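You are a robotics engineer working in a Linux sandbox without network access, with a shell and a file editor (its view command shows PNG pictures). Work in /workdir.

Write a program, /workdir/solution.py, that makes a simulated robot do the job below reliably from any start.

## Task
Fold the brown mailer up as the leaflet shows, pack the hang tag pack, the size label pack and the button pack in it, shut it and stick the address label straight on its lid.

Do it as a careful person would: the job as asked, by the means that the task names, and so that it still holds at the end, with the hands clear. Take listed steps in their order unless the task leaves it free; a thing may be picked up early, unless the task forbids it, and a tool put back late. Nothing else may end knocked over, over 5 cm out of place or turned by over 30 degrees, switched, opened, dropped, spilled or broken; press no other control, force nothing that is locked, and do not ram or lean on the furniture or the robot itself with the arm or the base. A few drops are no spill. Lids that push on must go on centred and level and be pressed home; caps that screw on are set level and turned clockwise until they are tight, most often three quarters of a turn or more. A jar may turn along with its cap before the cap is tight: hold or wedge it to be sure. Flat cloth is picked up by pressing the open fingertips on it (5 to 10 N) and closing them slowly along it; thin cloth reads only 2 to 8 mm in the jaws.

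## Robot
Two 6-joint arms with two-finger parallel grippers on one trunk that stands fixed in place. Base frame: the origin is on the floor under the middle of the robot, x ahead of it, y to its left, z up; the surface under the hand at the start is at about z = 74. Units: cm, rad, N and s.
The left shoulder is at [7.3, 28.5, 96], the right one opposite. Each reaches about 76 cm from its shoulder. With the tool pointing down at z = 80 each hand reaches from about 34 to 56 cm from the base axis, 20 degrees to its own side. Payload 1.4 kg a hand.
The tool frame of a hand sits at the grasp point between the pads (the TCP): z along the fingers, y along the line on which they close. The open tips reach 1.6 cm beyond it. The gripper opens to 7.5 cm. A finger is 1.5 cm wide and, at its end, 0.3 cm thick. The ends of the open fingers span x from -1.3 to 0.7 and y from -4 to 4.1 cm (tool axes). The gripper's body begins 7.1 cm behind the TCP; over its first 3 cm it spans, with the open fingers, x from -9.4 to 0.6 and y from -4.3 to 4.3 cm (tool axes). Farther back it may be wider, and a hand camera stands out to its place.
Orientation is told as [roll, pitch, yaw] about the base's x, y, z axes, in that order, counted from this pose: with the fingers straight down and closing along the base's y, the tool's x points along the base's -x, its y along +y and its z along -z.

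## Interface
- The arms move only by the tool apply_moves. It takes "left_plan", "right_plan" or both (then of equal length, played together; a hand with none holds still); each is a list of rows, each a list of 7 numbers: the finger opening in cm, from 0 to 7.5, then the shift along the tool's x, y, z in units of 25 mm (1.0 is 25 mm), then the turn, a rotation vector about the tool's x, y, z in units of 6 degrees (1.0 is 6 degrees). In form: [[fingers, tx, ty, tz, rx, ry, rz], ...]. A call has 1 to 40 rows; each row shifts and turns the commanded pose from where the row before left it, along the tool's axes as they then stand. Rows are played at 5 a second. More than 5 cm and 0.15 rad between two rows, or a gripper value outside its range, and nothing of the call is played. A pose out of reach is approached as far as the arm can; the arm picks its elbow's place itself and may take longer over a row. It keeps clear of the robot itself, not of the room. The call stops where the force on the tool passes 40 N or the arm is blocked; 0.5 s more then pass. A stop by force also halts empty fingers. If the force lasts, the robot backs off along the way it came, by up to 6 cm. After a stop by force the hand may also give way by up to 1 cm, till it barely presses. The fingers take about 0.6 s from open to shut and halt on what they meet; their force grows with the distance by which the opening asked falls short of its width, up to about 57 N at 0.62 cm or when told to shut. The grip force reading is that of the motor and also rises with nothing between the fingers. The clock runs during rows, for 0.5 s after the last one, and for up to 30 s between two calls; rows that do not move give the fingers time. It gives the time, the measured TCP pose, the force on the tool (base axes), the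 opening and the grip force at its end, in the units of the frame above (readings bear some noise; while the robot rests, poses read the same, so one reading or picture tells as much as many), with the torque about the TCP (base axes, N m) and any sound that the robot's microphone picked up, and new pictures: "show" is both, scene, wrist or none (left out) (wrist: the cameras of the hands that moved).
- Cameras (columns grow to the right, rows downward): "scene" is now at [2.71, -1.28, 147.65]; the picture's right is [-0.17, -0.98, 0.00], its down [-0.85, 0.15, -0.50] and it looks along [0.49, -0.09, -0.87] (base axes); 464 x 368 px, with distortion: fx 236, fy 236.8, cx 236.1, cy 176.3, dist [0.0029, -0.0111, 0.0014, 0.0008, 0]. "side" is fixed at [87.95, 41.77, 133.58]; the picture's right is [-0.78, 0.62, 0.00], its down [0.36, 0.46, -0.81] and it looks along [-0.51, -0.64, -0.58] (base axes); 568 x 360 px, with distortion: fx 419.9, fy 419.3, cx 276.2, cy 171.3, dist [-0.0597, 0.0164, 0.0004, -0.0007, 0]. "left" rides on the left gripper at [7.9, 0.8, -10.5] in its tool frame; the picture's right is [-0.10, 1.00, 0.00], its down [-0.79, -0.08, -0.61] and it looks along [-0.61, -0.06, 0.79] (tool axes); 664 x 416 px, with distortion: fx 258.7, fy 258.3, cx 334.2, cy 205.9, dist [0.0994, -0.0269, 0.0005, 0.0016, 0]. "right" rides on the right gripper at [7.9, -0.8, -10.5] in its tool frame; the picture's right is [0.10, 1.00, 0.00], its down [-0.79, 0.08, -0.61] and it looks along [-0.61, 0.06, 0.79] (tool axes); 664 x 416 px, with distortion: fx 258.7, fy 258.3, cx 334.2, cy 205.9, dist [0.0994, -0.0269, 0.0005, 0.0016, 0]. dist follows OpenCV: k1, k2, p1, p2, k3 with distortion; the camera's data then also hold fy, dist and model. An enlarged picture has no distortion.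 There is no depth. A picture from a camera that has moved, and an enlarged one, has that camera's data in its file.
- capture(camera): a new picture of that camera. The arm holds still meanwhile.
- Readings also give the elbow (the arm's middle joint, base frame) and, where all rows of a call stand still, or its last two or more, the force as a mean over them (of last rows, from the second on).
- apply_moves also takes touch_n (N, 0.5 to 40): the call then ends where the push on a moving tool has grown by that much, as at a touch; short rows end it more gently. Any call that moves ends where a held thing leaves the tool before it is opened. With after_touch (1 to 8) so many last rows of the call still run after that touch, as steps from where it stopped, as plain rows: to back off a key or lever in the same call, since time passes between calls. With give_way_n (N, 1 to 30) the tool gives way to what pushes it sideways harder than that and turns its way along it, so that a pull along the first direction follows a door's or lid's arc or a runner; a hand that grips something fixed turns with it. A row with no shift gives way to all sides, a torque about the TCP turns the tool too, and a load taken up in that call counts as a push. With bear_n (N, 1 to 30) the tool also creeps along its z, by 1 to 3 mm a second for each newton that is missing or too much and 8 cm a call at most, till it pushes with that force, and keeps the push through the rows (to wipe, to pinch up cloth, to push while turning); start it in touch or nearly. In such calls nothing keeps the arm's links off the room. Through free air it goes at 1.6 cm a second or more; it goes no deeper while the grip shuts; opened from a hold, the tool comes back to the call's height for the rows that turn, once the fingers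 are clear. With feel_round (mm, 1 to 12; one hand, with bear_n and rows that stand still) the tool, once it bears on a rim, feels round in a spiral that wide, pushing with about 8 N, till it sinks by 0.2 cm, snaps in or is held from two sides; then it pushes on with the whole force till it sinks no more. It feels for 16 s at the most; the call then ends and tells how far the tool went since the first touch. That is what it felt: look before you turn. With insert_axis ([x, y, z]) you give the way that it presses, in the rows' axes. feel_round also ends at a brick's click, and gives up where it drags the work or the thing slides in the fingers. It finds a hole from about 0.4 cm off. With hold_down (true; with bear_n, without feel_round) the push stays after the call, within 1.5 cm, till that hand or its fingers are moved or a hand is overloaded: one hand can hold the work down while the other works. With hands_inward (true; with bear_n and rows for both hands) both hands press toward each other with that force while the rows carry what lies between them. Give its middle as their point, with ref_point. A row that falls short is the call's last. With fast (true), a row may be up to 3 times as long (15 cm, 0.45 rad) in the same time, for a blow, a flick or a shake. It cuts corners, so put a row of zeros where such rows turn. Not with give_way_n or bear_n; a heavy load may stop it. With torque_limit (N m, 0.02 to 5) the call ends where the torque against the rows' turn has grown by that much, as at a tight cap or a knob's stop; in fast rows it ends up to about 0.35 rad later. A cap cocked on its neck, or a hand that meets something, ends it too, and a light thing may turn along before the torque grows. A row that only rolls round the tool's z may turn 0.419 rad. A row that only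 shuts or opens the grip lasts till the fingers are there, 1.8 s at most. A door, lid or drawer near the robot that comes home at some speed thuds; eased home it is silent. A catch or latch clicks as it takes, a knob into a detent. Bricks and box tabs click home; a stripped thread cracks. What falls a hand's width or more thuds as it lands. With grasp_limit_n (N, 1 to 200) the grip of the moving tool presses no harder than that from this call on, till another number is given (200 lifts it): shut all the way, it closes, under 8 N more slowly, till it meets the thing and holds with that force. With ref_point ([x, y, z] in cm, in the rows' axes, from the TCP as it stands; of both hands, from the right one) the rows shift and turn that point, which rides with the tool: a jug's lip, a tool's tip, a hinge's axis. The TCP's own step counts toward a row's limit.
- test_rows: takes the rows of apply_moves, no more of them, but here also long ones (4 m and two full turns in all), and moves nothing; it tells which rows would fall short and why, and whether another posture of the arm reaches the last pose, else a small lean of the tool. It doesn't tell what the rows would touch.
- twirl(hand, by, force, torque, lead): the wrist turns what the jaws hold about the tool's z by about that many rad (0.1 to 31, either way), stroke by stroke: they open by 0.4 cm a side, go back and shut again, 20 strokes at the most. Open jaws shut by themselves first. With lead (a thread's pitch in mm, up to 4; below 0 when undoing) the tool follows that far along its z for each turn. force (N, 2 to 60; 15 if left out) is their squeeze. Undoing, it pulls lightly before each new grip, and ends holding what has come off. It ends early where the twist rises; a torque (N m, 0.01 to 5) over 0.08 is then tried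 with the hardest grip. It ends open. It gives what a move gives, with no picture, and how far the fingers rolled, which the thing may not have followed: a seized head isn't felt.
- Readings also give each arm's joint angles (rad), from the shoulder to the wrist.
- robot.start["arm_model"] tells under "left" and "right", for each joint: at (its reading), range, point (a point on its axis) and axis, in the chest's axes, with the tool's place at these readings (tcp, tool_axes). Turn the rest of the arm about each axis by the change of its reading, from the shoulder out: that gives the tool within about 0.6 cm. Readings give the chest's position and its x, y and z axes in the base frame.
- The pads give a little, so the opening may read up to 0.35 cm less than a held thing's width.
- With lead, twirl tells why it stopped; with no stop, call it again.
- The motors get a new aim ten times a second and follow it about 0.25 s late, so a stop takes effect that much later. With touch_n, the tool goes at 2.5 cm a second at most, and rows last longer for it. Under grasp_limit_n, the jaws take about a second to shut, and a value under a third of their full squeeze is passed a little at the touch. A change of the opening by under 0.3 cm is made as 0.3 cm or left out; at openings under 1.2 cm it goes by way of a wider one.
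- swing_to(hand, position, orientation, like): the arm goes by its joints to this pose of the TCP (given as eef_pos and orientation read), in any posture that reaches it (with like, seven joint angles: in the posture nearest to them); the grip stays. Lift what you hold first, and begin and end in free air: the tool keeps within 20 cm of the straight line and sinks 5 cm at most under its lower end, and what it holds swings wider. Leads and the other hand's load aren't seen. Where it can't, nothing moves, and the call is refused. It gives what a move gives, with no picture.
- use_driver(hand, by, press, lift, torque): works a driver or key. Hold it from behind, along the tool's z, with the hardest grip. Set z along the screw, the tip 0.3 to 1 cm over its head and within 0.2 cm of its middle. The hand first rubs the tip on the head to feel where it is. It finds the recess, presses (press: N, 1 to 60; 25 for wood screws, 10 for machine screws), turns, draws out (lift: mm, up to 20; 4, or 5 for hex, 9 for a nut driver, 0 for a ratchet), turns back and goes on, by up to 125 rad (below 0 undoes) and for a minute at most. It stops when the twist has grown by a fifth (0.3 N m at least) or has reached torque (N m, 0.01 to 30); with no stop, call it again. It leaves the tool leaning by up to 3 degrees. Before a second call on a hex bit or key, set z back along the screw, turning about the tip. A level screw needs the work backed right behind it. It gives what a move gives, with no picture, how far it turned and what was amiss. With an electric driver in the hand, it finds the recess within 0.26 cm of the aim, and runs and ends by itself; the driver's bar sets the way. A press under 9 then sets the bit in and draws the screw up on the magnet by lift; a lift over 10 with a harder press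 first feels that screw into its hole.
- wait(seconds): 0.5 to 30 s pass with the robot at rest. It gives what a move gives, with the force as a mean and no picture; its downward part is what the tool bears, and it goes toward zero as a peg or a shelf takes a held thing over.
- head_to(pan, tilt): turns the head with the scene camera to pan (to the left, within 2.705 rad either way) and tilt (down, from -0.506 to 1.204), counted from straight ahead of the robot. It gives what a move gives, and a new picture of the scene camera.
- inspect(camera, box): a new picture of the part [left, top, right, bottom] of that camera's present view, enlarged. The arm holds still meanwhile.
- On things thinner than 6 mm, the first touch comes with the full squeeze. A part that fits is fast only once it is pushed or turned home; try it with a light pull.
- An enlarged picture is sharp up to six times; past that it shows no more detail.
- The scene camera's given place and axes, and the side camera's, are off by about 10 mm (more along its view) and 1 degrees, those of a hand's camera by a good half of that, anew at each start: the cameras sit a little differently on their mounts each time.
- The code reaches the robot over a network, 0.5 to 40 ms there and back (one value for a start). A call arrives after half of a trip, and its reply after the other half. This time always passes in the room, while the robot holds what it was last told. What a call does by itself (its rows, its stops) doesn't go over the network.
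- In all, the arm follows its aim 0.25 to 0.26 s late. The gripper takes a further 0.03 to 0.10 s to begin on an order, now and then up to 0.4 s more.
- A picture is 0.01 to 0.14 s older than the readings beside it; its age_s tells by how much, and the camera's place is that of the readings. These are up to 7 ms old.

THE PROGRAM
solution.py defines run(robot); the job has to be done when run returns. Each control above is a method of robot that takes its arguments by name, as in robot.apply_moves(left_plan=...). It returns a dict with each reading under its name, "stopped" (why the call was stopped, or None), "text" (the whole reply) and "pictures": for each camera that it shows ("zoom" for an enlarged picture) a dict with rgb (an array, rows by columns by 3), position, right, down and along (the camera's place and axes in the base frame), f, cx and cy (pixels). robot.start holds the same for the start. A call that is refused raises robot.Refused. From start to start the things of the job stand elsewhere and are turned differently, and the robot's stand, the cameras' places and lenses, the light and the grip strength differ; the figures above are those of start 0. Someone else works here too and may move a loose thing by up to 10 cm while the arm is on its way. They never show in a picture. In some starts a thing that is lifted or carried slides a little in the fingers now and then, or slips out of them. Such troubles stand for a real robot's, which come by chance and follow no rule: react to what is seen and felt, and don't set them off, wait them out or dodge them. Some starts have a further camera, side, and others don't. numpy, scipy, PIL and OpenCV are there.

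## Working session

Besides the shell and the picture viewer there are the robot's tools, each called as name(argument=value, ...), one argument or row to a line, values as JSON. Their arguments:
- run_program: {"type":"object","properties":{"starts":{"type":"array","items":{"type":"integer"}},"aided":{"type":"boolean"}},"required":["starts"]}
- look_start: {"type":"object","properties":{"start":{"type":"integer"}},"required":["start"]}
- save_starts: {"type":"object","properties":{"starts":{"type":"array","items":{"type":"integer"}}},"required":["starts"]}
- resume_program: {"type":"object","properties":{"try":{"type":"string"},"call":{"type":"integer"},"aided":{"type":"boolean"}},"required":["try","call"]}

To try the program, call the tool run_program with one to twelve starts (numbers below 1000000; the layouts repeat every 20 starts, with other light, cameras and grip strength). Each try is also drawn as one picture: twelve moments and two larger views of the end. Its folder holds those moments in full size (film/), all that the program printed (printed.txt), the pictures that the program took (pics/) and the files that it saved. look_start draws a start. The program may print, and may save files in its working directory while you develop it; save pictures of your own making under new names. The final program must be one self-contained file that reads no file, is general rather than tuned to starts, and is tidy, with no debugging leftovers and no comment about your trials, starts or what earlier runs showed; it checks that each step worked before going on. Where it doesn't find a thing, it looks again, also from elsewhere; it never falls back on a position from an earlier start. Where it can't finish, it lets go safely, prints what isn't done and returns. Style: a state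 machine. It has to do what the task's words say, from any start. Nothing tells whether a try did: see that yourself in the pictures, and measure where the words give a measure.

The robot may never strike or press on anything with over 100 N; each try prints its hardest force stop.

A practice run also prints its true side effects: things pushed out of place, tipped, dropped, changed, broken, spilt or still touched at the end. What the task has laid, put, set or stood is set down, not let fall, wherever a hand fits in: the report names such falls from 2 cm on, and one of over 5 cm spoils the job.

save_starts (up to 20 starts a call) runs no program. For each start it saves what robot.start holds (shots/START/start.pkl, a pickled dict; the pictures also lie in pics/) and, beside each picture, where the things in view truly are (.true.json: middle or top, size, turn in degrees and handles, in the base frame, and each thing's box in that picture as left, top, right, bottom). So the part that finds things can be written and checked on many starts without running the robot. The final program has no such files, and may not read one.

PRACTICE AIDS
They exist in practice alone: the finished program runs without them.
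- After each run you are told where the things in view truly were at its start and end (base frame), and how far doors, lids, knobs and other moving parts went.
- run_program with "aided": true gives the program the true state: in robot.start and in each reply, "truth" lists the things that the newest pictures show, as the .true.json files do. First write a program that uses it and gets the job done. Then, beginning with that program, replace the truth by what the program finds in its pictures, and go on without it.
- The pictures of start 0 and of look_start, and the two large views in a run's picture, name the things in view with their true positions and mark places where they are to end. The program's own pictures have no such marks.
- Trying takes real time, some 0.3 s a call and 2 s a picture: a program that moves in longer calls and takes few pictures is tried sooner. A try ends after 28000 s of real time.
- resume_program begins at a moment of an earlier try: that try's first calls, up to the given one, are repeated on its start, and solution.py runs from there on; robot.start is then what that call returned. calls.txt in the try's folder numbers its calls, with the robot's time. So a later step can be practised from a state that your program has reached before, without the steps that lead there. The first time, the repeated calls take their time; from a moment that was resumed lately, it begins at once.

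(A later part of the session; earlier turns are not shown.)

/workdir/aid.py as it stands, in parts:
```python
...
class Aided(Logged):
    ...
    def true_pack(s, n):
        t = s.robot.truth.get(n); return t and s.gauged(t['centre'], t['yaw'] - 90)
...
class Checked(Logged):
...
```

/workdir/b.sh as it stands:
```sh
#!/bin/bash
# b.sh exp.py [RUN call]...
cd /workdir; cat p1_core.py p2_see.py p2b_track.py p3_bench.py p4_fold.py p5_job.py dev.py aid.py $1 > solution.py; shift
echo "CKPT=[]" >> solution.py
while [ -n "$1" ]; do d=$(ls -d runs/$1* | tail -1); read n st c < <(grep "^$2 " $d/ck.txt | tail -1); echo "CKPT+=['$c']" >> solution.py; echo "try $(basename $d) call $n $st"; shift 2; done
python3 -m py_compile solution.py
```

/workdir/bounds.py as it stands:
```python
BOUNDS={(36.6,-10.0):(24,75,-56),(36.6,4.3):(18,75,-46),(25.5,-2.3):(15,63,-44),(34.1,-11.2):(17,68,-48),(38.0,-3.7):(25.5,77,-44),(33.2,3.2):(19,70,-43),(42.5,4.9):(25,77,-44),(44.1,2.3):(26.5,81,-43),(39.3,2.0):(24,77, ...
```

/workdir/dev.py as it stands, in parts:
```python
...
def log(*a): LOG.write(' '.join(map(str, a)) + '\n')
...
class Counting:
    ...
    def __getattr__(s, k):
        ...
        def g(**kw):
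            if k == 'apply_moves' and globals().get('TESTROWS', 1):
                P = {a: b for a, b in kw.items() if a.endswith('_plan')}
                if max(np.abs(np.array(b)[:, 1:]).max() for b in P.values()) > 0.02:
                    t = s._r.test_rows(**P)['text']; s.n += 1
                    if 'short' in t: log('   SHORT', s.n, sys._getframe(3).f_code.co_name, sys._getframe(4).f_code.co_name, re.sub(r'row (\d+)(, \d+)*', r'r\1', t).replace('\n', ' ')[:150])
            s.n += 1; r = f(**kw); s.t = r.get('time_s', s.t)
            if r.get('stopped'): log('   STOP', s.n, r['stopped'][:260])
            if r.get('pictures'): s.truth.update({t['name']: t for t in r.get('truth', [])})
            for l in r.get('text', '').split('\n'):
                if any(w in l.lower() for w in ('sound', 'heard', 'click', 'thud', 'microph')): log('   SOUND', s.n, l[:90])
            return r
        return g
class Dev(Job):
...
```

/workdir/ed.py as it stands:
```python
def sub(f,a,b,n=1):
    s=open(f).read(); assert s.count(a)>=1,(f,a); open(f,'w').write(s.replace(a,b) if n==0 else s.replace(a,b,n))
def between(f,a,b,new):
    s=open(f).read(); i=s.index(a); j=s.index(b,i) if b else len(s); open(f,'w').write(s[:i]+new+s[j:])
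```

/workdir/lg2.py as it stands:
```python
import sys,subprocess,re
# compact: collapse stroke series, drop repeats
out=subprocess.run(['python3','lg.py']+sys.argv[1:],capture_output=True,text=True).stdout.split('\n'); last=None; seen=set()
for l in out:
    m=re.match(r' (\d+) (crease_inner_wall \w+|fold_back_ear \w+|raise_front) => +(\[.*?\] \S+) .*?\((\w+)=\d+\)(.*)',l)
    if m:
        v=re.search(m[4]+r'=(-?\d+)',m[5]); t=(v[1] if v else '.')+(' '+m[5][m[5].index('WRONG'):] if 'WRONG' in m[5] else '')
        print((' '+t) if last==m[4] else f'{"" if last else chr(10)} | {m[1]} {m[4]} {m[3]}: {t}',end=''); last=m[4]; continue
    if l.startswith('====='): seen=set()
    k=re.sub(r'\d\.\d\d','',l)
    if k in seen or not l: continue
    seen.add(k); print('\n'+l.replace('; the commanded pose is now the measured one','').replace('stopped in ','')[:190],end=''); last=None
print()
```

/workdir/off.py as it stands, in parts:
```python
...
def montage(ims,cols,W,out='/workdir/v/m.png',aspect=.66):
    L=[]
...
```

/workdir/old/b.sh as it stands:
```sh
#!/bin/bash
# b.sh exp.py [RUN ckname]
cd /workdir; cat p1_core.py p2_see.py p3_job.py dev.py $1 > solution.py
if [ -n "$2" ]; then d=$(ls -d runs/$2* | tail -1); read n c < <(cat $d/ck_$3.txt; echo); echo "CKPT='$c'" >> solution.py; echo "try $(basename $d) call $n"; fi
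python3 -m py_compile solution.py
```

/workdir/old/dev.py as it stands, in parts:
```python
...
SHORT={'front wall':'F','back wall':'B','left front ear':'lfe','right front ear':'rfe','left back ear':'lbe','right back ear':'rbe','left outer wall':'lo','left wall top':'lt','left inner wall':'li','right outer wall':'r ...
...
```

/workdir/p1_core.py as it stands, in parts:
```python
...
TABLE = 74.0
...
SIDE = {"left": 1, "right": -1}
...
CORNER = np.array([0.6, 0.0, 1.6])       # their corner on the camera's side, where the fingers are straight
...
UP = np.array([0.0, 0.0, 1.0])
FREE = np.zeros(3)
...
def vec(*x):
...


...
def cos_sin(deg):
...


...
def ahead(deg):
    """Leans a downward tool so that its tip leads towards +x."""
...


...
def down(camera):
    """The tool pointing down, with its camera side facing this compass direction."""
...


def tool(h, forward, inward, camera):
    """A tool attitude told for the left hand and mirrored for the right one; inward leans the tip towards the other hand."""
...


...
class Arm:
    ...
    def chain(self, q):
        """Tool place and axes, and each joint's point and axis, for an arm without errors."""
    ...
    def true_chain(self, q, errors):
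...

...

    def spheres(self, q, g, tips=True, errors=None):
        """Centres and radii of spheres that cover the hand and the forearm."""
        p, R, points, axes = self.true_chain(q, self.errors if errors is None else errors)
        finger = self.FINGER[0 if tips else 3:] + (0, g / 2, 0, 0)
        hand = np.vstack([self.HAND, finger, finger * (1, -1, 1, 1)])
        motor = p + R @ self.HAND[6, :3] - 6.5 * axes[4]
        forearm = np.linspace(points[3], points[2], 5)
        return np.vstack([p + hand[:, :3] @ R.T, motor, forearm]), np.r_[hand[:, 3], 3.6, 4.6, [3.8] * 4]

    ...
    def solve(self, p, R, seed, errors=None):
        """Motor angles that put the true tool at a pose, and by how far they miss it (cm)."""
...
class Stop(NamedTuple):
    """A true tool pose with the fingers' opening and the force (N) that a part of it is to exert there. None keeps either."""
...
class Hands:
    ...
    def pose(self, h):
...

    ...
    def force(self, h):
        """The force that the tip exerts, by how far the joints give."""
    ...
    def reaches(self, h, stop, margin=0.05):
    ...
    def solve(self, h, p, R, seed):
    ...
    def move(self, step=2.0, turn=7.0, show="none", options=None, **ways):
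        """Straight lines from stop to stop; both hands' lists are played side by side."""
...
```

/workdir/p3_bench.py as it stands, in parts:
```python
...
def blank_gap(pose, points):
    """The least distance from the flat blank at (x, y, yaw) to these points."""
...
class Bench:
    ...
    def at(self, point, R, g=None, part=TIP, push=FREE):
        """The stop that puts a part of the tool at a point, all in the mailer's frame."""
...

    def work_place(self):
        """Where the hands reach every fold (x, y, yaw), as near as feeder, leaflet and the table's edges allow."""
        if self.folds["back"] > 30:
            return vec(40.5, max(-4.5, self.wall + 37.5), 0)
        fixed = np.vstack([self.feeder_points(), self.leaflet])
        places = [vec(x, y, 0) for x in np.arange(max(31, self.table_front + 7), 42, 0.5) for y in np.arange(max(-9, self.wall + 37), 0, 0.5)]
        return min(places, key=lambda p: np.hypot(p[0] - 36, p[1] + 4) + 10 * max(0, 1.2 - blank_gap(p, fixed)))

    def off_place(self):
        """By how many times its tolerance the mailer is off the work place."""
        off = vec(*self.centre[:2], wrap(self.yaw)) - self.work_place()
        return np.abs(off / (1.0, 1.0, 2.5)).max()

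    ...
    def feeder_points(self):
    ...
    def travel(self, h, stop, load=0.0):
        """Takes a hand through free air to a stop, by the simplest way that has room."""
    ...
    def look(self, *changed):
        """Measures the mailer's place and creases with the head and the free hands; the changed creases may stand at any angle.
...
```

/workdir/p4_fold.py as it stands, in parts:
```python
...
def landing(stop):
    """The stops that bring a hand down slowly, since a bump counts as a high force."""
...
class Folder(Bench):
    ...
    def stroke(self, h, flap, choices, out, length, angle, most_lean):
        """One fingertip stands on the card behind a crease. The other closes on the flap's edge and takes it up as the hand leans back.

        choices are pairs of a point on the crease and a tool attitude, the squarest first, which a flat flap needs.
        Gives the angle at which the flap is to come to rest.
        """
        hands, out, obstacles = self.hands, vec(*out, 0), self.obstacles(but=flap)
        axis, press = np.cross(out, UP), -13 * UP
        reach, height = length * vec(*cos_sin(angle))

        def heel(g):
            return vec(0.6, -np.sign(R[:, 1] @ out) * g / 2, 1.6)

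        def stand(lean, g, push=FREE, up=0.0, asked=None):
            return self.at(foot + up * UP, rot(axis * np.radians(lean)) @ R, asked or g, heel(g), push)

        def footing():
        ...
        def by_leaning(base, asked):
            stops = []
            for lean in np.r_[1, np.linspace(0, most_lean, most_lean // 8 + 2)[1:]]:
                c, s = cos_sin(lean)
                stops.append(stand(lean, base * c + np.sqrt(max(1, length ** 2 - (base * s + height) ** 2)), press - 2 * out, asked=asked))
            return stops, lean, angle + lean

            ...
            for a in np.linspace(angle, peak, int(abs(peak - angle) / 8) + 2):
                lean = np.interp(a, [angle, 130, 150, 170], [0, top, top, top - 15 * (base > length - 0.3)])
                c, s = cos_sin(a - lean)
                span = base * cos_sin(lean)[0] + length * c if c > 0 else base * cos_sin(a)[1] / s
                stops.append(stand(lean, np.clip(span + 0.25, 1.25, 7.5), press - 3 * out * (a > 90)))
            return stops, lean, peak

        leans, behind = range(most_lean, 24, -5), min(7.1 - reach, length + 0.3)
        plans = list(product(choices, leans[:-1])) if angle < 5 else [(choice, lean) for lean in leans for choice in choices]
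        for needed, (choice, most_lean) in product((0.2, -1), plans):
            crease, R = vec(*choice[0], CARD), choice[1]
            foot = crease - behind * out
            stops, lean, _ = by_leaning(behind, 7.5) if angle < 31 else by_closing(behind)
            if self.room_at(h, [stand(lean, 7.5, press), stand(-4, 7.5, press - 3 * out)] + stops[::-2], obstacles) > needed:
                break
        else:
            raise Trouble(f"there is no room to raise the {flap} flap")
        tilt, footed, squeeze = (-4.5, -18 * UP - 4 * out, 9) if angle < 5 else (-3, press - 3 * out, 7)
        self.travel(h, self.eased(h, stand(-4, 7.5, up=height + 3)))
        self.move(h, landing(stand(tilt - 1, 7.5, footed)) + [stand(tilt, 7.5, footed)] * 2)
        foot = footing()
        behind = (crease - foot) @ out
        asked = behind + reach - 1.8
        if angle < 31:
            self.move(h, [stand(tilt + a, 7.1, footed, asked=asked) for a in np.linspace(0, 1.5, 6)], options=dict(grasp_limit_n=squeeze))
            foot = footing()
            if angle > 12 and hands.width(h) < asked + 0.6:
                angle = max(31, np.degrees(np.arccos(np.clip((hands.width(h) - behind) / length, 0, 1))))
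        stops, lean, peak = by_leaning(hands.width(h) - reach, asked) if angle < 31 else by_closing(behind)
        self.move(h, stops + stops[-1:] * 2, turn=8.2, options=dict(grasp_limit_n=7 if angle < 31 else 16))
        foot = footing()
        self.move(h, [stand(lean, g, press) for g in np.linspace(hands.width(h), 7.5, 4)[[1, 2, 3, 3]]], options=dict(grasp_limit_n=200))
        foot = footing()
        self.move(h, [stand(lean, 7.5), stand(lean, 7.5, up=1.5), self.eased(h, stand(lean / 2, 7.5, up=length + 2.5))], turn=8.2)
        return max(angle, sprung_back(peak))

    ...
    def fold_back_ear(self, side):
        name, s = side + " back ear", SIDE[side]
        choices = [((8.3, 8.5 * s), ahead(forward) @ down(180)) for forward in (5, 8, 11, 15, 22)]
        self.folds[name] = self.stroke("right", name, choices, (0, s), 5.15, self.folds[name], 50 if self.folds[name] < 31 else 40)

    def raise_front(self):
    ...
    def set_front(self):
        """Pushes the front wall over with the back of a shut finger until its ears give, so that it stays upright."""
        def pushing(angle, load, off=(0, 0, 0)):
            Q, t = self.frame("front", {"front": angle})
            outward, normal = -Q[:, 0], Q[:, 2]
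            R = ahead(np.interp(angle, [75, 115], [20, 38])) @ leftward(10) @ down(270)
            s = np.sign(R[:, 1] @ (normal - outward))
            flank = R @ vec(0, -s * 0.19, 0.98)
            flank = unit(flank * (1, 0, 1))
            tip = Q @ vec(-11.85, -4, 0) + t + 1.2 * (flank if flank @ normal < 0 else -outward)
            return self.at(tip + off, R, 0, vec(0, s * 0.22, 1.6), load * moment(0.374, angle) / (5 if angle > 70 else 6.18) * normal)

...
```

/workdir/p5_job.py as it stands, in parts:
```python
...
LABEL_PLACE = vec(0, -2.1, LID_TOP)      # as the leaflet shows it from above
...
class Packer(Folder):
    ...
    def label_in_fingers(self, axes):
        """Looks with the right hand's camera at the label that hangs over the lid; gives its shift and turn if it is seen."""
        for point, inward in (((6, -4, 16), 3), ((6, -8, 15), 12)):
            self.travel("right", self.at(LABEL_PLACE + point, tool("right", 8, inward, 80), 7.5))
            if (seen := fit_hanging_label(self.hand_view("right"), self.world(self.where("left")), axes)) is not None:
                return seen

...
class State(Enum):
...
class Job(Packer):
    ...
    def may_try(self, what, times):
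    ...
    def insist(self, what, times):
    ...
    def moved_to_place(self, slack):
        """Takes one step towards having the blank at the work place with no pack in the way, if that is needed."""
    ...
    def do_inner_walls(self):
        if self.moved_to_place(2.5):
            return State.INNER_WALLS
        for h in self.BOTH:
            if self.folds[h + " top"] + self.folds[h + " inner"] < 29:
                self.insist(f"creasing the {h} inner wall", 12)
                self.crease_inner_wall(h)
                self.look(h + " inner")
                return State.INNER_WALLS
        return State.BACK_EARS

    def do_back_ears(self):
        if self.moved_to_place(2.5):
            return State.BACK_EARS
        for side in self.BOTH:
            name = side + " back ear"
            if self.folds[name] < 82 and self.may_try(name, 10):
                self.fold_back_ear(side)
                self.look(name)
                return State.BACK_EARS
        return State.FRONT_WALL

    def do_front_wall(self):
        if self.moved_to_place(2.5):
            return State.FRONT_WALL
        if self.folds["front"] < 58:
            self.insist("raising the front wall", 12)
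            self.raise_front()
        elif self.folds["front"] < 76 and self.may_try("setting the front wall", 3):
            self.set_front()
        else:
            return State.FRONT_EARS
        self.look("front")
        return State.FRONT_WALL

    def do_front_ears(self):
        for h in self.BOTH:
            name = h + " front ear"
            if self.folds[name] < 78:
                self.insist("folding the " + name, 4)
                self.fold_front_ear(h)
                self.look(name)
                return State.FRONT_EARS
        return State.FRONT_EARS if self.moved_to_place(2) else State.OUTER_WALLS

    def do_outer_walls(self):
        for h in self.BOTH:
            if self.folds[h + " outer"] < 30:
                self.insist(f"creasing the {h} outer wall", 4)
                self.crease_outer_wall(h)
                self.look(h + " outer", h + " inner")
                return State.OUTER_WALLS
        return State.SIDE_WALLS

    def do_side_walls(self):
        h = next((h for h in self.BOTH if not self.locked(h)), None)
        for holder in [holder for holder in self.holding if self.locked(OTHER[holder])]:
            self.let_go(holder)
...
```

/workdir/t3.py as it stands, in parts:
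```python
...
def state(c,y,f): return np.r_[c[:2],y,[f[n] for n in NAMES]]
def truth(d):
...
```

```bash
cd /workdir && for s in 135 138; do python3 lg2.py 121_start$s | cut -c1-260 | sed -n '/hold_back_up/,$p' | head -50; done
```

```text
 478 hold_back_up =>  [39.6 -4.5] -2 (back=86) back=87 lo=33 rfe=86 rw=2 0.74 WRONG lo=40/33
 499 roll_wall right
 STOP 505 row 5 (right hand): the held thing left the tool
 STOP 507 row 3 (right hand): the held thing left the tool
 SOUND 516 heard: click, click
 seat right True calls 10 8/10 8/6 8/6 20/20 26/26 29/30 29/30 29/30 29/28
 =>  [39.8 -4.4] -2 (ro=90 rt=85 ri=95) front=88 rfe=90 rbe=90 ro=90 rt=82 ri=90 0.75 WRONG ri=98/90
 526 pinch_wall right =>  [39.6 -4.4] -2 (back=87) back=87 li=32 rt=89 ri=92 0.79 WRONG ri=98/92 rt=82/89
 536 roll_wall left
 STOP 541 row 8 (left hand): the held thing left the tool
 STOP 543 row 2 (left hand): the held thing left the tool
 SOUND 548 heard: click, click
 seat left True calls 4 8/8 8/9 8/9 20/21
 STOP 549 row 4 (left hand): the held thing left the tool
 =>  [40.2 -4.4] -3 (lo=90 lt=85 li=95) back=89 tuck=-2 lfe=90 lbe=90 lo=90 lt=82 li=93 0.79 WRONG ri=98/92 rt=82/89
 =>  [40.2 -4.4] -3 lt=86 li=98 rt=87
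 575 pack hang tag pack 180.26927770490366 0 0 575 take_pack hang tag pack 180.26927770490366 0
PRINT While packing the packs: the hang tag pack is not where it was
 578 recover =>  [40.2 -4.4] -3 (base=0 lid=1 tuck=-2 lw=1) 
 605 shift_pack hang tag pack 605 draw_pack_in hang tag pack 611 shift_pack hang tag pack 611 draw_pack_in hang tag pack 617 shift_pack hang tag pack 617 draw_pack_in hang tag pack 623 shift
PRINT Gave up packing the hang tag pack. Not done: packing the packs; folding the lid's wings; shutting the lid; sticking the label on; pressing the label down
label in box frame [10.43 30.88 7.5 ] 26.0 0
END PACKS 633 909.8
 582 hold_back_up =>  [39.5 -4.2] -4 (back=86) back=87 lo=38 rbe=83 ro=40 0.77
 603 roll_wall right
 STOP 608 row 8 (right hand): the held thing left the tool
 STOP 610 row 3 (right hand): the held thing left the tool
 STOP 616 row 3 (right hand): the held thing left the tool
 STOP 619 row 3 (right hand): the held thing left the tool
 SOUND 632 heard: click, click
 seat right True calls 21 8/8 8/6 8/8 20/19 26/27 28/31 27/30 28/31 27/32 25/30 25/30 25/29 26/30 25/29 4/13 4/9 4/8 20/24 23/27
 STOP 633 row 5 (right hand): the held thing left the tool
 =>  [40.1 -4.5] -2 (ro=90 rt=85 ri=95) front=88 lo=32 rfe=90 rbe=90 ro=90 rt=82 ri=98 rw=2 0.73 WRONG lo=39/32
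 643 pinch_wall right =>  [40.1 -4.4] -2 (back=87) back=88 0.76
 653 roll_wall left
 STOP 658 row 8 (left hand): the held thing left the tool
 STOP 660 row 3 (left hand): the held thing left the tool
 SOUND 665 heard: click, click
 seat left True calls 4 8/9 8/7 8/9 20/19
 STOP 666 row 4 (left hand): the held thing left the tool
 =>  [40.3 -4.4] -2 (lo=90 lt=85 li=95) lfe=90 lbe=90 lo=90 lt=82 li=101 lw=3 0.77
 =>  [40.3 -4.4] -2 lt=78 li=98
 692 pack hang tag pack 197.6384586909049 0 0 692 take_pack hang tag pack 197.6384586909049 0 =>  [40.2 -4.4] -2 
 721 pack size label pack 181.62320669984544 0 1 721 take_pack size label pack 181.62320669984544 0 =>  [40.2 -4.5] -2 
 748 shift_pack button pack 748 take_pack button pack 70.83274897670586 30 763 pack button pack 180.33993157732266 10 2 763 take_pack button pack 180.33993157732266 10 =>  [40.2 -4.5] -2 
 784 crease_wings =>  [41. -4.6] -2 (lid=1 lw=62 rw=62) back=90 lid=-2 lw=60 rw=61
 804 flatten_wings =>  [42.6 -3.7] -2 (lid=-2 lw=90 rw=90) back=93 lid=-4 li=101 lw=96 rw=96
 822 crease_tuck =>  [42.6 -3.7] -2 (lid=-4 tuck=33) lid=-6 tuck=32 li=98 0.89 WRONG tuck=41/32
 840 shut_lid
 TR 847 shut_lid lid=29.5 tuck=45.6 box [42.5 -3.8] -2 0 | r g=5.40 gf=0 tip=[ 0. 1.35 17.47] f=[-1. 0. -1.] read=[3. 1. 3.]
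 TR 849 steer lid=38.9 tuck=51.2 box [42.5 -3.8] -2 0 | r g=5.40 gf=0 tip=[-1.5 1.31 15.58] f=[ 0. 1. -2.] read=[1. 1. 2.]
 TR 851 steer lid=47.1 tuck=59.5 box [42.5 -3.8] -2 0 | r g=5.40 gf=1 tip=[-2.33 1.11 13.76] f=[ 2. 1. -2.] read=[1. 1. 2.]
 TR 853 steer lid=47.2 tuck=64.3 box [42.5 -3.8] -2 0 | r g=5.40 gf=1 tip=[-2.27 1.11 13.42] f=[ 5. 2. -4.] read=[-4. -2. 4.]
 TR 855 steer lid=50.9 tuck=76.7 box [42.5 -3.8] -2 0 | r g=5.44 gf=1 tip=[-2.1 1.11 12.14] f=[ 5. 2. -4.] read=[-7. -3. 2.]
 TR 857 steer lid=51.3 tuck=86.4 box [42.5 -3.8] -2 0 | r g=5.44 gf=2 tip=[-1.56 1.11 11.57] f=[ 6. 2. -4.] read=[-7. -3. 4.]
 TR 859 steer lid=56.0 tuck=91.3 box [42.5 -3.8] -2 0 | r g=5.44 gf=1 tip=[-1.79 1.18 10.39] f=[ 6. 3. -4.] read=[-7. -5. 3.]
 TR 861 steer lid=60.2 tuck=100.5 box [42.5 -3.8] -2 0 | r g=5.44 gf=2 tip=[-1.63 1.16 9.69] f=[ 7. 3. -4.] read=[0. 3. 4.]
 TR 863 steer lid=63.2 tuck=108.6 box [42.5 -3.8] -2 0 | r g=5.44 gf=2 tip=[-1.54 1.23 9.23] f=[ 7. 4. -3.] read=[-0. 2. 2.]
 TR 865 steer lid=47.9 tuck=129.6 box [42.5 -3.8] -2 0 | r g=5.40 gf=1 tip=[0.03 2.46 9.13] f=[ 4. 2. -1.] read=[2. 4. 2.]
 TR 867 steer lid=41.5 tuck=129.8 box [42.5 -3.8] -2 0 | r g=5.44 gf=2 tip=[0.28 2.85 8.97] f=[ 1. 0. -1.] read=[-0. 1. 2.]
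 TR 869 steer lid=45.5 tuck=129.2 box [42.5 -3.8] -2 0 | r g=5.44 gf=3 tip=[-0.21 2.81 8.42] f=[-3. -2. -1.] read=[3. 3. 2.]
 TR 871 steer lid=44.6 tuck=129.0 box [42.5 -3.8] -2 0 | r g=5.48 gf=4 tip=[-0.25 2.5 8.36] f=[-4. -3. -3.] read=[ 1. -0. 3.]
 TR 873 steer lid=50.9 tuck=129.7 box [42.5 -3.8] -2 0 | r g=5.48 gf=4 tip=[-0.66 2.42 8.1 ] f=[-5. -4. -4.] read=[1. 0. 3.]
 TR 875 steer lid=64.8 tuck=125.6 box [42.5 -3.8] -2 0 | r g=5.48 gf=4 tip=[-1.37 1.73 7.38] f=[-4. -4. -3.] read=[0. 2. 3.]
 TR 877 steer lid=65.1 tuck=125.3 box [42.5 -3.8] -2 0 | r g=5.48 gf=4 tip=[-1.38 1.72 7.39] f=[-4. -4. -3.] read=[2. 4. 4.]
 TR 879 shut_lid lid=85.0 tuck=93.1 box [42.4 -3.9] -3 0 | r g=7.44 gf=0 tip=[-2.45 1.96 6.47] f=[-6. -1. -3.] read=[ 3. -0. 3.]
 TR 881 shut_lid lid=91.5 tuck=88.0 box [42.4 -3.9] -3 0 | r g=7.40 gf=0 tip=[-2.46 1.95 6.2 ] f=[ -3. -0. -15.] read=[ 3. 2. 16.]
 TR 883 shut_lid lid=91.1 tuck=88.5 box [42.4 -3.9] -3 0 | r g=7.47 gf=0 tip=[-3.09 1.37 15.07] f=[-0. 0. -0.] read=[-2. -3. -1.]
 =>  [42.5 -3.9] -2 (lid=91 tuck=88) back=91 lid=91 tuck=89 li=101
 898 take_label 904 stick_label
PRINT While sticking the label on: the right hand does not reach [ 48. -10.4 98. ]
 906 recover =>  [42.5 -3.7] -2 (base=0 lid=89 tuck=85 lw=95) lid=91 tuck=89 lw=95 0.97 WRONG lw=71/95
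 914 stick_label
```

```bash
cd /workdir && python3 lg2.py 121_start138 | cut -c1-220 | sed -n '/take_label/,$p'; grep -n "packs\|pack " runs/121_start135/log.txt | cut -c1-260 | head -20; head -c 700 runs/121_start135/printed.txt; grep -n "^def fit_pack" -A32 p2_see.py
```

```text
 898 take_label 904 stick_label
PRINT While sticking the label on: the right hand does not reach [ 48. -10.4 98. ]
 906 recover =>  [42.5 -3.7] -2 (base=0 lid=89 tuck=85 lw=95) lid=91 tuck=89 lw=95 0.97 WRONG lw=71/95
 914 stick_label
PRINT While sticking the label on: the right hand does not reach [ 48. -10.1 98. ]
 916 recover =>  [42.5 -3.8] -2 (base=0 lid=89 tuck=85 lw=71) back=93 lid=91 tuck=89 lw=95 0.96 WRONG rw=67/96 lw=70/95
 922 stick_label
PRINT While sticking the label on: the right hand does not reach [ 48. -10.3 98. ]
 924 recover =>  [42.5 -3.8] -2 (base=0 lid=89 tuck=85 lw=70) lid=91 tuck=89 lw=95 0.95 WRONG rw=66/96 lw=86/95
 930 stick_label
PRINT While sticking the label on: the right hand does not reach [ 48. -10.2 98. ]
 932 recover =>  [42.5 -3.8] -2 (base=0 lid=89 tuck=85 lw=86) lid=91 tuck=89 lw=95 0.95 WRONG rw=67/96 lw=85/95
PRINT Gave up sticking the label on. Not done: sticking the label on; pressing the label down
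label in box frame [-13.12 17.45 19.8 ] 34.0 90
END LABEL 938 1342.4
5:   packs htp [ 39. -31.] 84 slp [ 48. -25.] 8 bp [ 55. -37.] 72
6:- 90 shift_pack hang tag pack
7:- 90 take_pack hang tag pack 84.01193333889861 0
8:   packs htp [ 28. -34.] 0 slp [ 48. -25.] 8 bp [ 55. -37.] 72
79:   packs htp [ 28. -34.] 0 slp [ 48. -25.] 8 bp [ 55. -37.] 72
80:- 575 pack hang tag pack 180.26927770490366 0 0
81:- 575 take_pack hang tag pack 180.26927770490366 0
82:PRINT While packing the packs: the hang tag pack is not where it was
85:   packs htp [ 28. -43.] 0 slp [ 48. -25.] 8 bp [ 55. -37.] 72
86:   packs htp [ 28. -43.] 0 slp [ 48. -25.] 8 bp [ 55. -37.] 72
87:- 605 shift_pack hang tag pack
89:   packs htp [ 28. -43.] 0 slp [ 48. -25.] 8 bp [ 55. -37.] 72
90:- 611 shift_pack hang tag pack
92:   packs htp [ 28. -43.] 0 slp [ 48. -25.] 8 bp [ 55. -37.] 72
93:- 617 shift_pack hang tag pack
95:   packs htp [ 28. -43.] 0 slp [ 48. -25.] 8 bp [ 55. -37.] 72
96:- 623 shift_pack hang tag pack
98:   packs htp [ 28. -43.] 0 slp [ 48. -25.] 8 bp [ 55. -37.] 72
99:- 629 shift_pack hang tag pack
101:PRINT Gave up packing the hang tag pack. Not done: packing the packs; folding the lid's wings; shutting the lid; sticking the label on; pressing the label down
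346:def fit_pack(view, name, centre, yaw):
347-    """A pack's exact place and turn, if it is seen near these."""
348-    size, tint = PACKS[name]
349-    evidence = without_print(tint_match(view.tint, tint), 0.8 * view.focal[0] / np.linalg.norm(centre - view.p))
350-    x, share = fit_outline(view, evidence, lambda x: block(vec(*x[:2], centre[2]), x[2], size), (*centre[:2], yaw), (2, 2, 20))
351-    return (vec(*x[:2], centre[2]), x[2]) if share > 0.45 else None
352-
353-
354-def whiteness(view, point):
355-    """Evidence for the label near a point."""
356-    white = view.light - 1.5 * np.linalg.norm(view.tint, axis=-1)
357-    return without_print(white.astype(np.float32), 0.7 * view.focal[0] / np.linalg.norm(point - view.p))
358-
359-
360-def search_label(view):
361-    """Rough places and headings of what looks like the white label on its dark feeder."""
362-    grid = level_grid(np.arange(22, 85, 0.5), np.arange(-5, 50, 0.5), TABLE + FEEDER[2])
363-
364-    def pattern(places):
365-        beyond = (abs(places) - LABEL[:2] / 2).max(-1)
366-        border = -1.0 * ((beyond > 0.4) & (beyond < 2) & (places[..., 0] > -1))
367-        return 1.0 * (beyond < -0.3), border * (places[..., 1] > 0), border * (places[..., 1] < 0), -1.0 * ((beyond > 0.4) & (beyond < 1.5))
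368-
369-    light, tint = top_view(view, grid)
370-    evidence = np.clip((without_print(light.astype(np.float32), 3) + 0.3) / 0.25, -1, 1) * (light > -3) * (np.abs(tint) < 0.3).all(-1)
371-    return search_pattern(evidence, grid, range(-84, 85, 6), pattern, 0.5)
372-
373-
374-def fit_label(view, centre, heading):
375-    """The exact place and heading of the label, if it is seen lying level near these."""
376-    x, share = fit_outline(view, whiteness(view, centre), lambda x: block(x[:3], x[3], LABEL), (*centre, heading), (2, 2, 0.3, 20))
377-    return (x[:3], x[3]) if share > 0.6 else None
378-
```

```bash
cd /workdir && head -3 runs/121_start135/log.txt | cut -c1-200; grep -n "^PACKS" -A3 p2_see.py; grep -n "^def table_bounds" -A42 p2_see.py; ls runs/121_start135/pics | tail -30 | tr '\n' ' '
```

```text
gauge (array([31.3, -1.1, 74. ]), array([30.1 , -2.51, 74.  ]), np.float64(-1.0186065278287515)) bounds 18.0 -46.0 68.0 (17, 68, -45)
cal right 0.99 [-0.5  0.4 -0.6  0.5  1.6  2.6]
cal left 0.97 [-0.1  0.7 -0.1 -4.2 -2.   0.6]
258:PACKS = {"hang tag pack": Pack(vec(9, 4.5, 1.7), vec(0.235, 0.335)),
259-         "size label pack": Pack(vec(8, 4.5, 1.7), vec(0.86, 0.14)),
260-         "button pack": Pack(vec(7, 4.2, 1.7), vec(-0.055, -0.305))}
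261-LABEL, FEEDER, FEEDER_BEHIND = vec(8, 6, 0), vec(11.8, 12, 7.5), 4.4
391:def table_bounds(view):
392-    """The table's front edge, the wall at its right edge, and points where the leaflet stands: the table is greener than all three."""
393-    xs, ys = np.arange(10, 95, 0.5), np.arange(30, -70, -0.5)
394-    light, tint = top_view(view, level_grid(xs, ys, TABLE))
395-    tint = cv2.blur(tint.astype(np.float32), (3, 3))
396-    plain = (light > -0.9) & (abs(tint[..., 0] - 0.05) < 0.17) & (abs(tint[..., 1]) < 0.14)
397-    table = plain * np.clip((0.009 + tint[..., 0] / 2 - tint[..., 1]) / 0.008, -1, 1)
398-    wall = ys[table[(xs > 32) & (xs < 75)].sum(0).cumsum().argmax()]
399-    table = plain * np.clip((0.02 + tint[..., 0] / 4 - tint[..., 1]) / 0.01, -1, 1)
400-    front = xs[(table - 0.2 * (light < -1.2))[:, ys > wall + 3].sum(1)[::-1].cumsum()[::-1].argmax()]
401-    table = cv2.erode(plain.astype(np.uint8), np.ones((5, 5))) * np.clip((0.017 - tint[..., 1]) / 0.01, -1, 1)
402-    backs = xs[(cv2.blur(table + 0.02, (7, 1)) * (xs > 50)[:, None]).cumsum(0).argmax(0)]
403-    backs = cv2.medianBlur(backs.astype(np.float32)[None], 5)[0]
404-    return front, wall, np.c_[backs + 1, ys, 0 * ys][(ys > wall + 5) & (ys < 15)]
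651_zoom.json 651_zoom.png 652_scene.json 652_scene.png 653_zoom.json 653_zoom.png 654_scene.json 654_scene.png 655_zoom.json 655_zoom.png 656_scene.json 656_scene.png 657_zoom.json 657_zoom.png 658_scene.json 658_scene.png 659_zoom.json 659_zoom.png 660_scene.json 660_scene.png 661_zoom.json 661_zoom.png 662_scene.json 662_scene.png 663_zoom.json 663_zoom.png 664_scene.json 664_scene.png 665_zoom.json 665_zoom.png 
```

```bash
cd /workdir && ls runs/121_start135/film | tr '\n' ' '; python3 -c "
from off import *
import glob
f=sorted(glob.glob('runs/121_start135/film/*'))
ims=[cv2.imread(x)[...,::-1] for x in ['runs/121_start135/pics/664_scene.png',f[-1],f[-2],sorted(glob.glob('runs/121_start135/pics/*_right.png'))[-2]]]
montage(ims,2,640)"
```

```text
00_0s.png 01_115s.png 02_208s.png 03_368s.png 04_611s.png 05_741s.png 06_842s.png 07_869s.png 08_879s.png 09_892s.png 10_898s.png 11_910s.png 
```

View /workdir/v/m.png

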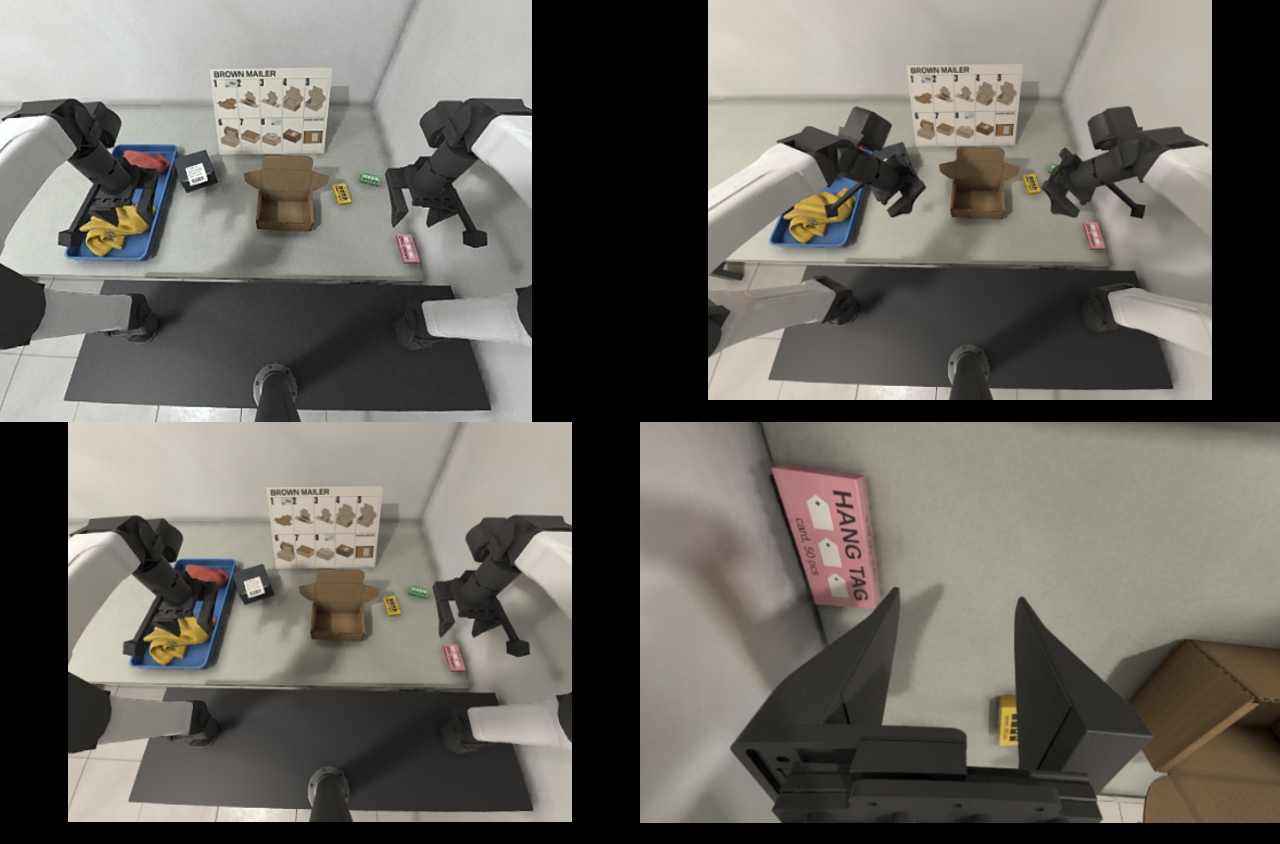

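```bash
cd /workdir && python3 - <<'E'
from ed import *
# work place in the arms' frame
between('p3_bench.py', "    def work_place(self):", "    def off_place(self):", '''    def work_place(self):
        """Where the hands reach every fold (x, y, yaw), as near as feeder, leaflet and the table's edges allow."""
        dx, dy, _ = (self.hands.arm["left"].drift() + 2 * self.hands.arm["right"].drift()) / 3
        if self.folds["back"] > 30:
            return vec(40.5 + dx, max(dy - 4.5, self.wall + 37.5), 0)
        best = vec(dx + (37.2 if self.folds["left back ear"] > 75 else 35.7), dy - 4, 0)
        fixed = np.vstack([self.feeder_points(), self.leaflet])
        places = product(np.arange(max(31, self.table_front + 7), 43, 0.5), np.arange(max(-9, self.wall + 37), 1, 0.5), [0])
        return vec(*min(places, key=lambda place: np.linalg.norm(place - best) + 10 * max(0, 1.2 - blank_gap(place, fixed))))

''')
sub('p1_core.py', "    def spheres(self, q, g,", '''    def drift(self):
        """How far the wrist truly is from where the robot reckons it, with the hand over the middle of the table."""
        q = self.solve(vec(36, self.points[0, 1] / 4, TABLE), ahead(15) @ down(180), vec(0, 0.5, 1.3, 1, 1.57, 0))[0]
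        return self.true_chain(q, self.errors)[2][3] - self.chain(q)[2][3]

    def spheres(self, q, g,''')
# strokes
sub('p4_fold.py', '''        axis, press = np.cross(out, UP), -13 * UP
''', '''        axis, flat = np.cross(out, UP), angle < 8
        press = -(18 if flat else 13) * UP
''')
sub('p4_fold.py', '''            for lean in np.r_[1, np.linspace(0, most_lean, most_lean // 8 + 2)[1:]]:
                c, s = cos_sin(lean)
                stops.append(stand(lean, base * c + np.sqrt(max(1, length ** 2 - (base * s + height) ** 2)), press - 2 * out, asked=asked))
''', '''            for lean in np.r_[[1, 5, 9, 13] if flat else [1, 7, 13], np.linspace(13, most_lean, (most_lean - 13) // 8 + 2)[1:]]:
                (c, s), inward = cos_sin(lean), np.interp(lean, [15, 35], [5, 3]) if flat else 2
                stops.append(stand(lean, base * c + np.sqrt(max(1, length ** 2 - (base * s + height) ** 2)), press - inward * out, asked=asked))
''')
sub('p4_fold.py', "if angle < 5 else [(choice, lean)", "if flat else [(choice, lean)")
sub('p4_fold.py', "(-4.5, -18 * UP - 4 * out, 9) if angle < 5 else (-3, press - 3 * out, 7)", "(-4.5, press - 5 * out, 10) if flat else (-3, press - 3 * out, 7)")
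sub('p4_fold.py', "grasp_limit_n=7 if angle < 31 else 16", "grasp_limit_n=squeeze if angle < 31 else 16")
sub('p4_fold.py', "for forward in (5, 8, 11, 15, 22)]", "for forward in (3, 7, 11, 15, 22, 30)]")
sub('p4_fold.py', "R = ahead(np.interp(angle, [75, 115], [20, 38]))", "R = ahead(np.interp(angle, [60, 75, 115], [10, 20, 38]))")
# states
between('p5_job.py', "    def do_back_ears(self):", "    def do_front_ears(self):", '''    def do_back_ears(self):
        for side in self.BOTH:
            name = side + " back ear"
            if self.folds[name] < 76 or self.folds[name] < 82 and self.may_try("finishing the " + name, 2):
                if not self.moved_to_place(2):
                    self.insist("folding the " + name, 25)
                    self.fold_back_ear(side)
                    self.look(name)
                return State.BACK_EARS
        return State.FRONT_WALL

    def do_front_wall(self):
        if self.moved_to_place(1.6):
            return State.FRONT_WALL
        if self.folds["front"] < 56:
            self.insist("raising the front wall", 25)
            self.raise_front()
        elif self.folds["front"] < 72 or self.folds["front"] < 76 and self.may_try("finishing the front wall", 2):
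            self.insist("setting the front wall", 6)
            self.set_front()
        else:
            return State.FRONT_EARS
        self.look("front")
        return State.FRONT_WALL

''')
sub('p5_job.py', 'self.insist(f"creasing the {h} inner wall", 12)', 'self.insist(f"creasing the {h} inner wall", 25)')
sub('p5_job.py', '''        if self.moved_to_place(2.5):
            return State.INNER_WALLS''', '''        if self.moved_to_place(2):
            return State.INNER_WALLS''')
sub('p5_job.py', '''                return State.OUTER_WALLS
        return State.SIDE_WALLS
''', '''                return State.OUTER_WALLS
        if min(self.folds[f"{h} {ear} ear"] for h in SIDE for ear in ("front", "back")) < 70:
            self.insist("folding the ears again", 3)
            return State.BACK_EARS
        return State.SIDE_WALLS
''')
sub('p5_job.py', '''        for point, inward in (((6, -4, 16), 3), ((6, -8, 15), 12)):
            self.travel("right", self.at(LABEL_PLACE + point, tool("right", 8, inward, 80), 7.5))
''', '''        for v, z, inward in ((-4, 16, 3), (-8, 15, 12)):
            stops = [self.at(LABEL_PLACE + (u, v, z), tool("right", 8, inward, 80), 7.5) for u in (6, 4, 2, 0, -2)]
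            self.travel("right", next((stop for stop in stops if self.hands.reaches("right", stop, 0)), stops[-1]))
''')
sub('dev.py', "            if r.get('pictures'):", """            for l in r.get('text', '').split('\\n'):
                if 'out of reach' in l: log('   SHORT', s.n, '<'.join(sys._getframe(k).f_code.co_name for k in range(2, 6)).replace('move<', '').replace('traced_', ''), l.replace('out of reach, approached as far as the arm can: ', '')[:130], 'of', max([len(b) for a, b in kw.items() if a.endswith('_plan')] or [0]))
            if r.get('pictures'):""")
E
cat dry.py | head -50; cat xfull.py
```

```text
from off import *
from bounds import BOUNDS
import traceback
class Fake:
    class Refused(Exception): pass
    def __init__(s,n): s.start=start(n); s.n=0; s.rows=0; s.held=None
    def reply(s):
        H=s.job.hands; r=dict(s.start); r.update(text='click click',stopped=None)
        for h in SIDE:
            p,R=H.arm[h].chain(H.want[h])[:2]
            r[h+'_eef_pos']=p; r[h+'_orientation']=Rotation.from_matrix(R@down(180).T).as_euler('xyz'); r[h+'_joint angles']=np.insert(H.want[h],2,0); r[h+'_grip_width']=max(H.opening[h],s.held or 0)
        s.n+=1; return r
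    def apply_moves(s,**k): s.rows+=len(k.get('left_plan') or k['right_plan']); return s.reply()
    def swing_to(s,**k): return s.reply()
class Dry(Job):
    def __init__(s,n):
        r=Fake(n%20); r.job=s; Job.__init__(s,r); T={}; seed=n; n%=20
        for f in glob.glob(f'shots/{n}/pics/*.true.json'): T.update({t['name']:t for t in json.load(open(f))['things']})
        t=T['brown mailer']; s.centre=vec(*t['centre'][:2],74); s.yaw=t['yaw']+90
        s.packs={k:(vec(*T[k]['centre']),T[k]['yaw']) for k in PACKS}; s.label=vec(*T['address label']['centre']),T['address label']['yaw']+90
        f,l,w=BOUNDS[tuple(t['centre'][:2])]; s.table_front,s.wall,s.leaflet=f,w,np.linspace((l,-25,0),(l,25,0),40); s.state=State.PLACE; s.notes=[]
        if seed>=20:
            rg=np.random.default_rng(seed); s.packs={}
            for k in PACKS:
                while True:
                    c=vec(rg.uniform(max(22,f+5),min(l-4,70)),rg.uniform(w+6.5,-13),74.8); y=rg.uniform(-180,180)
                    if blank_gap(vec(*s.centre[:2],s.yaw),block(c,y,PACKS[k].size,1.5))>1.5 and all(np.linalg.norm(c-o[0])>10.5 for o in s.packs.values()): break
                s.packs[k]=c,y
            s.first=dict(s.packs)
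        sol=s.hands.solve
        def solve(h,p,R,seed):
            q,miss=s.hands.arm[h].solve(p,R,seed)
            if miss>0.15: s.note(f'miss {h} {miss:.1f}',1)
            return sol(h,p,R,seed)
        s.hands.solve=solve
        play=s.hands.play
        def pl(tracks,*a):
            for h,t in tracks.items():
                pr=min(s.hands.arm[h].platform_room(a_[0]+a_[1]) for a_ in t)
                if pr<2: s.note(f'PLAT {h} {pr:.1f}',1)
                j=max(np.abs(b[0]-a_[0]).max() for a_,b in zip(t,t[1:]))
                if j>0.6 and sys._getframe(1).f_code.co_name=='move': s.note(f'jump {h} {j:.1f}',1)
            return play(tracks,*a)
        s.hands.play=pl
        sw=s.hands.swing
        def swing(h,route,g):
            st=s.hands.want[h]; legs=[np.linspace(a,b,12)[1:] for a,b in zip([st]+route,route)]
            c=s.clearance(h,np.vstack(legs),g,s.obstacles()); c0=s.clearance(h,[st],g,s.obstacles()); c1=s.clearance(h,route[-1:],g,s.obstacles())
            if c<0.3: s.note(f'tight {h} {c:.1f} (start {c0:.1f} end {c1:.1f})',1)
            return sw(h,route,g)
TESTROWS = 0
def run(robot): checked_run(robot)
```

```bash
cd /workdir && sed -n '50,120p' dry.py; time python3 dry.py 0 7 17 2>&1 | cut -c1-400
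```

```text
            return sw(h,route,g)
        s.hands.swing=swing
    def note(s,t,k=0):
        names=[f.name for f in traceback.extract_stack() if f.filename[:2] in('p4','p5') and f.name not in('run',)]
        t='/'.join(names[1:3] or names)+' '+t
        if not s.notes or s.notes[-1][:len(t)-4]!=t[:-4]: s.notes.append(t)
    def look(s,*c):
        for h in SIDE: s.travel(h,LOOKOUT[h])
    def find_packs(s,n): s.park()
    def find_label(s): s.park()
    def hand_view(s,h): pass
    def overview(s): pass
    def close_up(s,*a): pass
    def check_held(s,n): pass
    def in_box(s,*a): return True
    def label_on_lid(s,v): return 0,0
    def slide_blank(s,way): s.note(f'slide {way[0]} -> {way[-1]}'); Job.slide_blank(s,way)
    def shift_pack(s,n,way): r=Job.shift_pack(s,n,way); s.note(f'shift {n[:4]} {r} {s.packs[n][0][:2].round()}'); return r
    def draw_pack_in(s,n):
        r=Job.draw_pack_in(s,n); c,y=s.packs[n]
        if r: d=(s.hands.goal('right')[0]+s.hands.goal('right')[1]@TIP-c)*(1,1,0); s.packs[n]=c+7*unit(d),y; s.note('drawn')
        return r
    def recover(s): raise GiveUp('trouble')
import off
off.print=lambda *a: 'label lies' in str(a) or print(*a)
off.fit_pack=lambda v,n,c,y:(c,y); off.fit_label=lambda v,c,y:(c,y); off.fit_hanging_label=lambda *a:(0,0)
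for n in map(int,sys.argv[1:]):
    t=time.process_time(); j=Dry(n); j.run(); print('==',n,j.state.name,j.centre,'calls',j.robot.n,'rows',j.robot.rows,'cpu %.0f'%(time.process_time()-t))
    if j.state.name!='DONE': print(getattr(j,'first',''),j.packs,j.wall,j.table_front)
    print('    ','; '.join(k.replace('moved_to_place ','') for k in Counter(j.notes) if not any(w in k for w in ('crease_outer_wall/press_on tight','do_outer_walls tight','hold_back_up tight','do_side_walls tight','do_lid tight','slide ['))))
== 0 DONE [39.5 -4.5 74. ] calls 415 rows 2275 cpu 7
     set_front PLAT right 1.7; stick_label PLAT left 1.3; stick_label tight left 0.1 (start 0.2 end 10.2)
== 7 DONE [39.5 -4.5 74. ] calls 441 rows 2406 cpu 9
     moved_to_place/<genexpr> shift size True [ 32. -34.]; moved_to_place/<genexpr> shift butt True [ 43. -35.]; set_front PLAT right 1.7; stick_label PLAT left 1.3; stick_label tight left 0.1 (start 0.2 end 10.2)
== 17 DONE [39.5 -4.5 74. ] calls 441 rows 2369 cpu 9
     moved_to_place/<genexpr> shift hang True [ 54. -23.]; moved_to_place/<genexpr> PLAT right 1.7; moved_to_place/<genexpr> shift butt True [ 28. -34.]; set_front PLAT right 1.7; pack/take_pack PLAT right 1.8; stick_label PLAT left 1.3; stick_label tight left 0.1 (start 0.2 end 10.2)
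real	0m25.287s
user	0m25.313s
sys	0m0.080s
```

```bash
cd /workdir && cat > x.py <<'E'
TESTROWS = 0
def run(robot):
    s = Checked(robot); h = 'right'; n = 'button pack'
    def true():
        s.robot.truth.clear(); s.robot.capture(camera=h)
        if n not in s.robot.truth: s.robot.capture(camera='scene')
        return s.true_pack(n)
    try:
        c, y = true()
        for lean, g, f, d in ((0, 0, 4, (1, 0, 0)), (35, 3, 4, (-1, 0, 0)), (55, 3, 5, (-1, 0, 0)), (20, 3, 10, (1, 0, 0))):
            R = ahead(lean) @ down(180); d = vec(*d); top = vec(*c[:2], TABLE + 1.7)
            def at(k, up=0, push=FREE): return Stop(top + k * d + up * UP - R @ CORNER, R, g, push, CORNER)
            s.travel(h, at(0, 4)); s.move(h, landing(at(0, 0, -f * UP)) + [at(0, 0, -f * UP)]); p0 = s.hands.pose(h)[0]
            s.move(h, [at(k, 0, f * (0.5 * d - UP)) for k in (0, 1, 2, 3, 3)]); p1 = s.hands.pose(h)[0]; F = s.hands.force(h)
            s.move(h, [Stop(p1, R), Stop(p1 + 4 * UP, R)]); c1, y1 = true(); log(lean, g, f, 'hand', p1 - p0, 'F', F, 'pack', c1 - c, y1 - y); c, y = c1, y1
        s.packs[n] = c, y; s.look()
        while s.state is not State.FRONT_EARS: s.state = getattr(s, 'do_' + s.state.name.lower())()
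    except Exception: log(traceback.format_exc())
E
./b.sh x.py 121_start134 265
```

```text
try 121_start134 call 265 BACK_EARS
```

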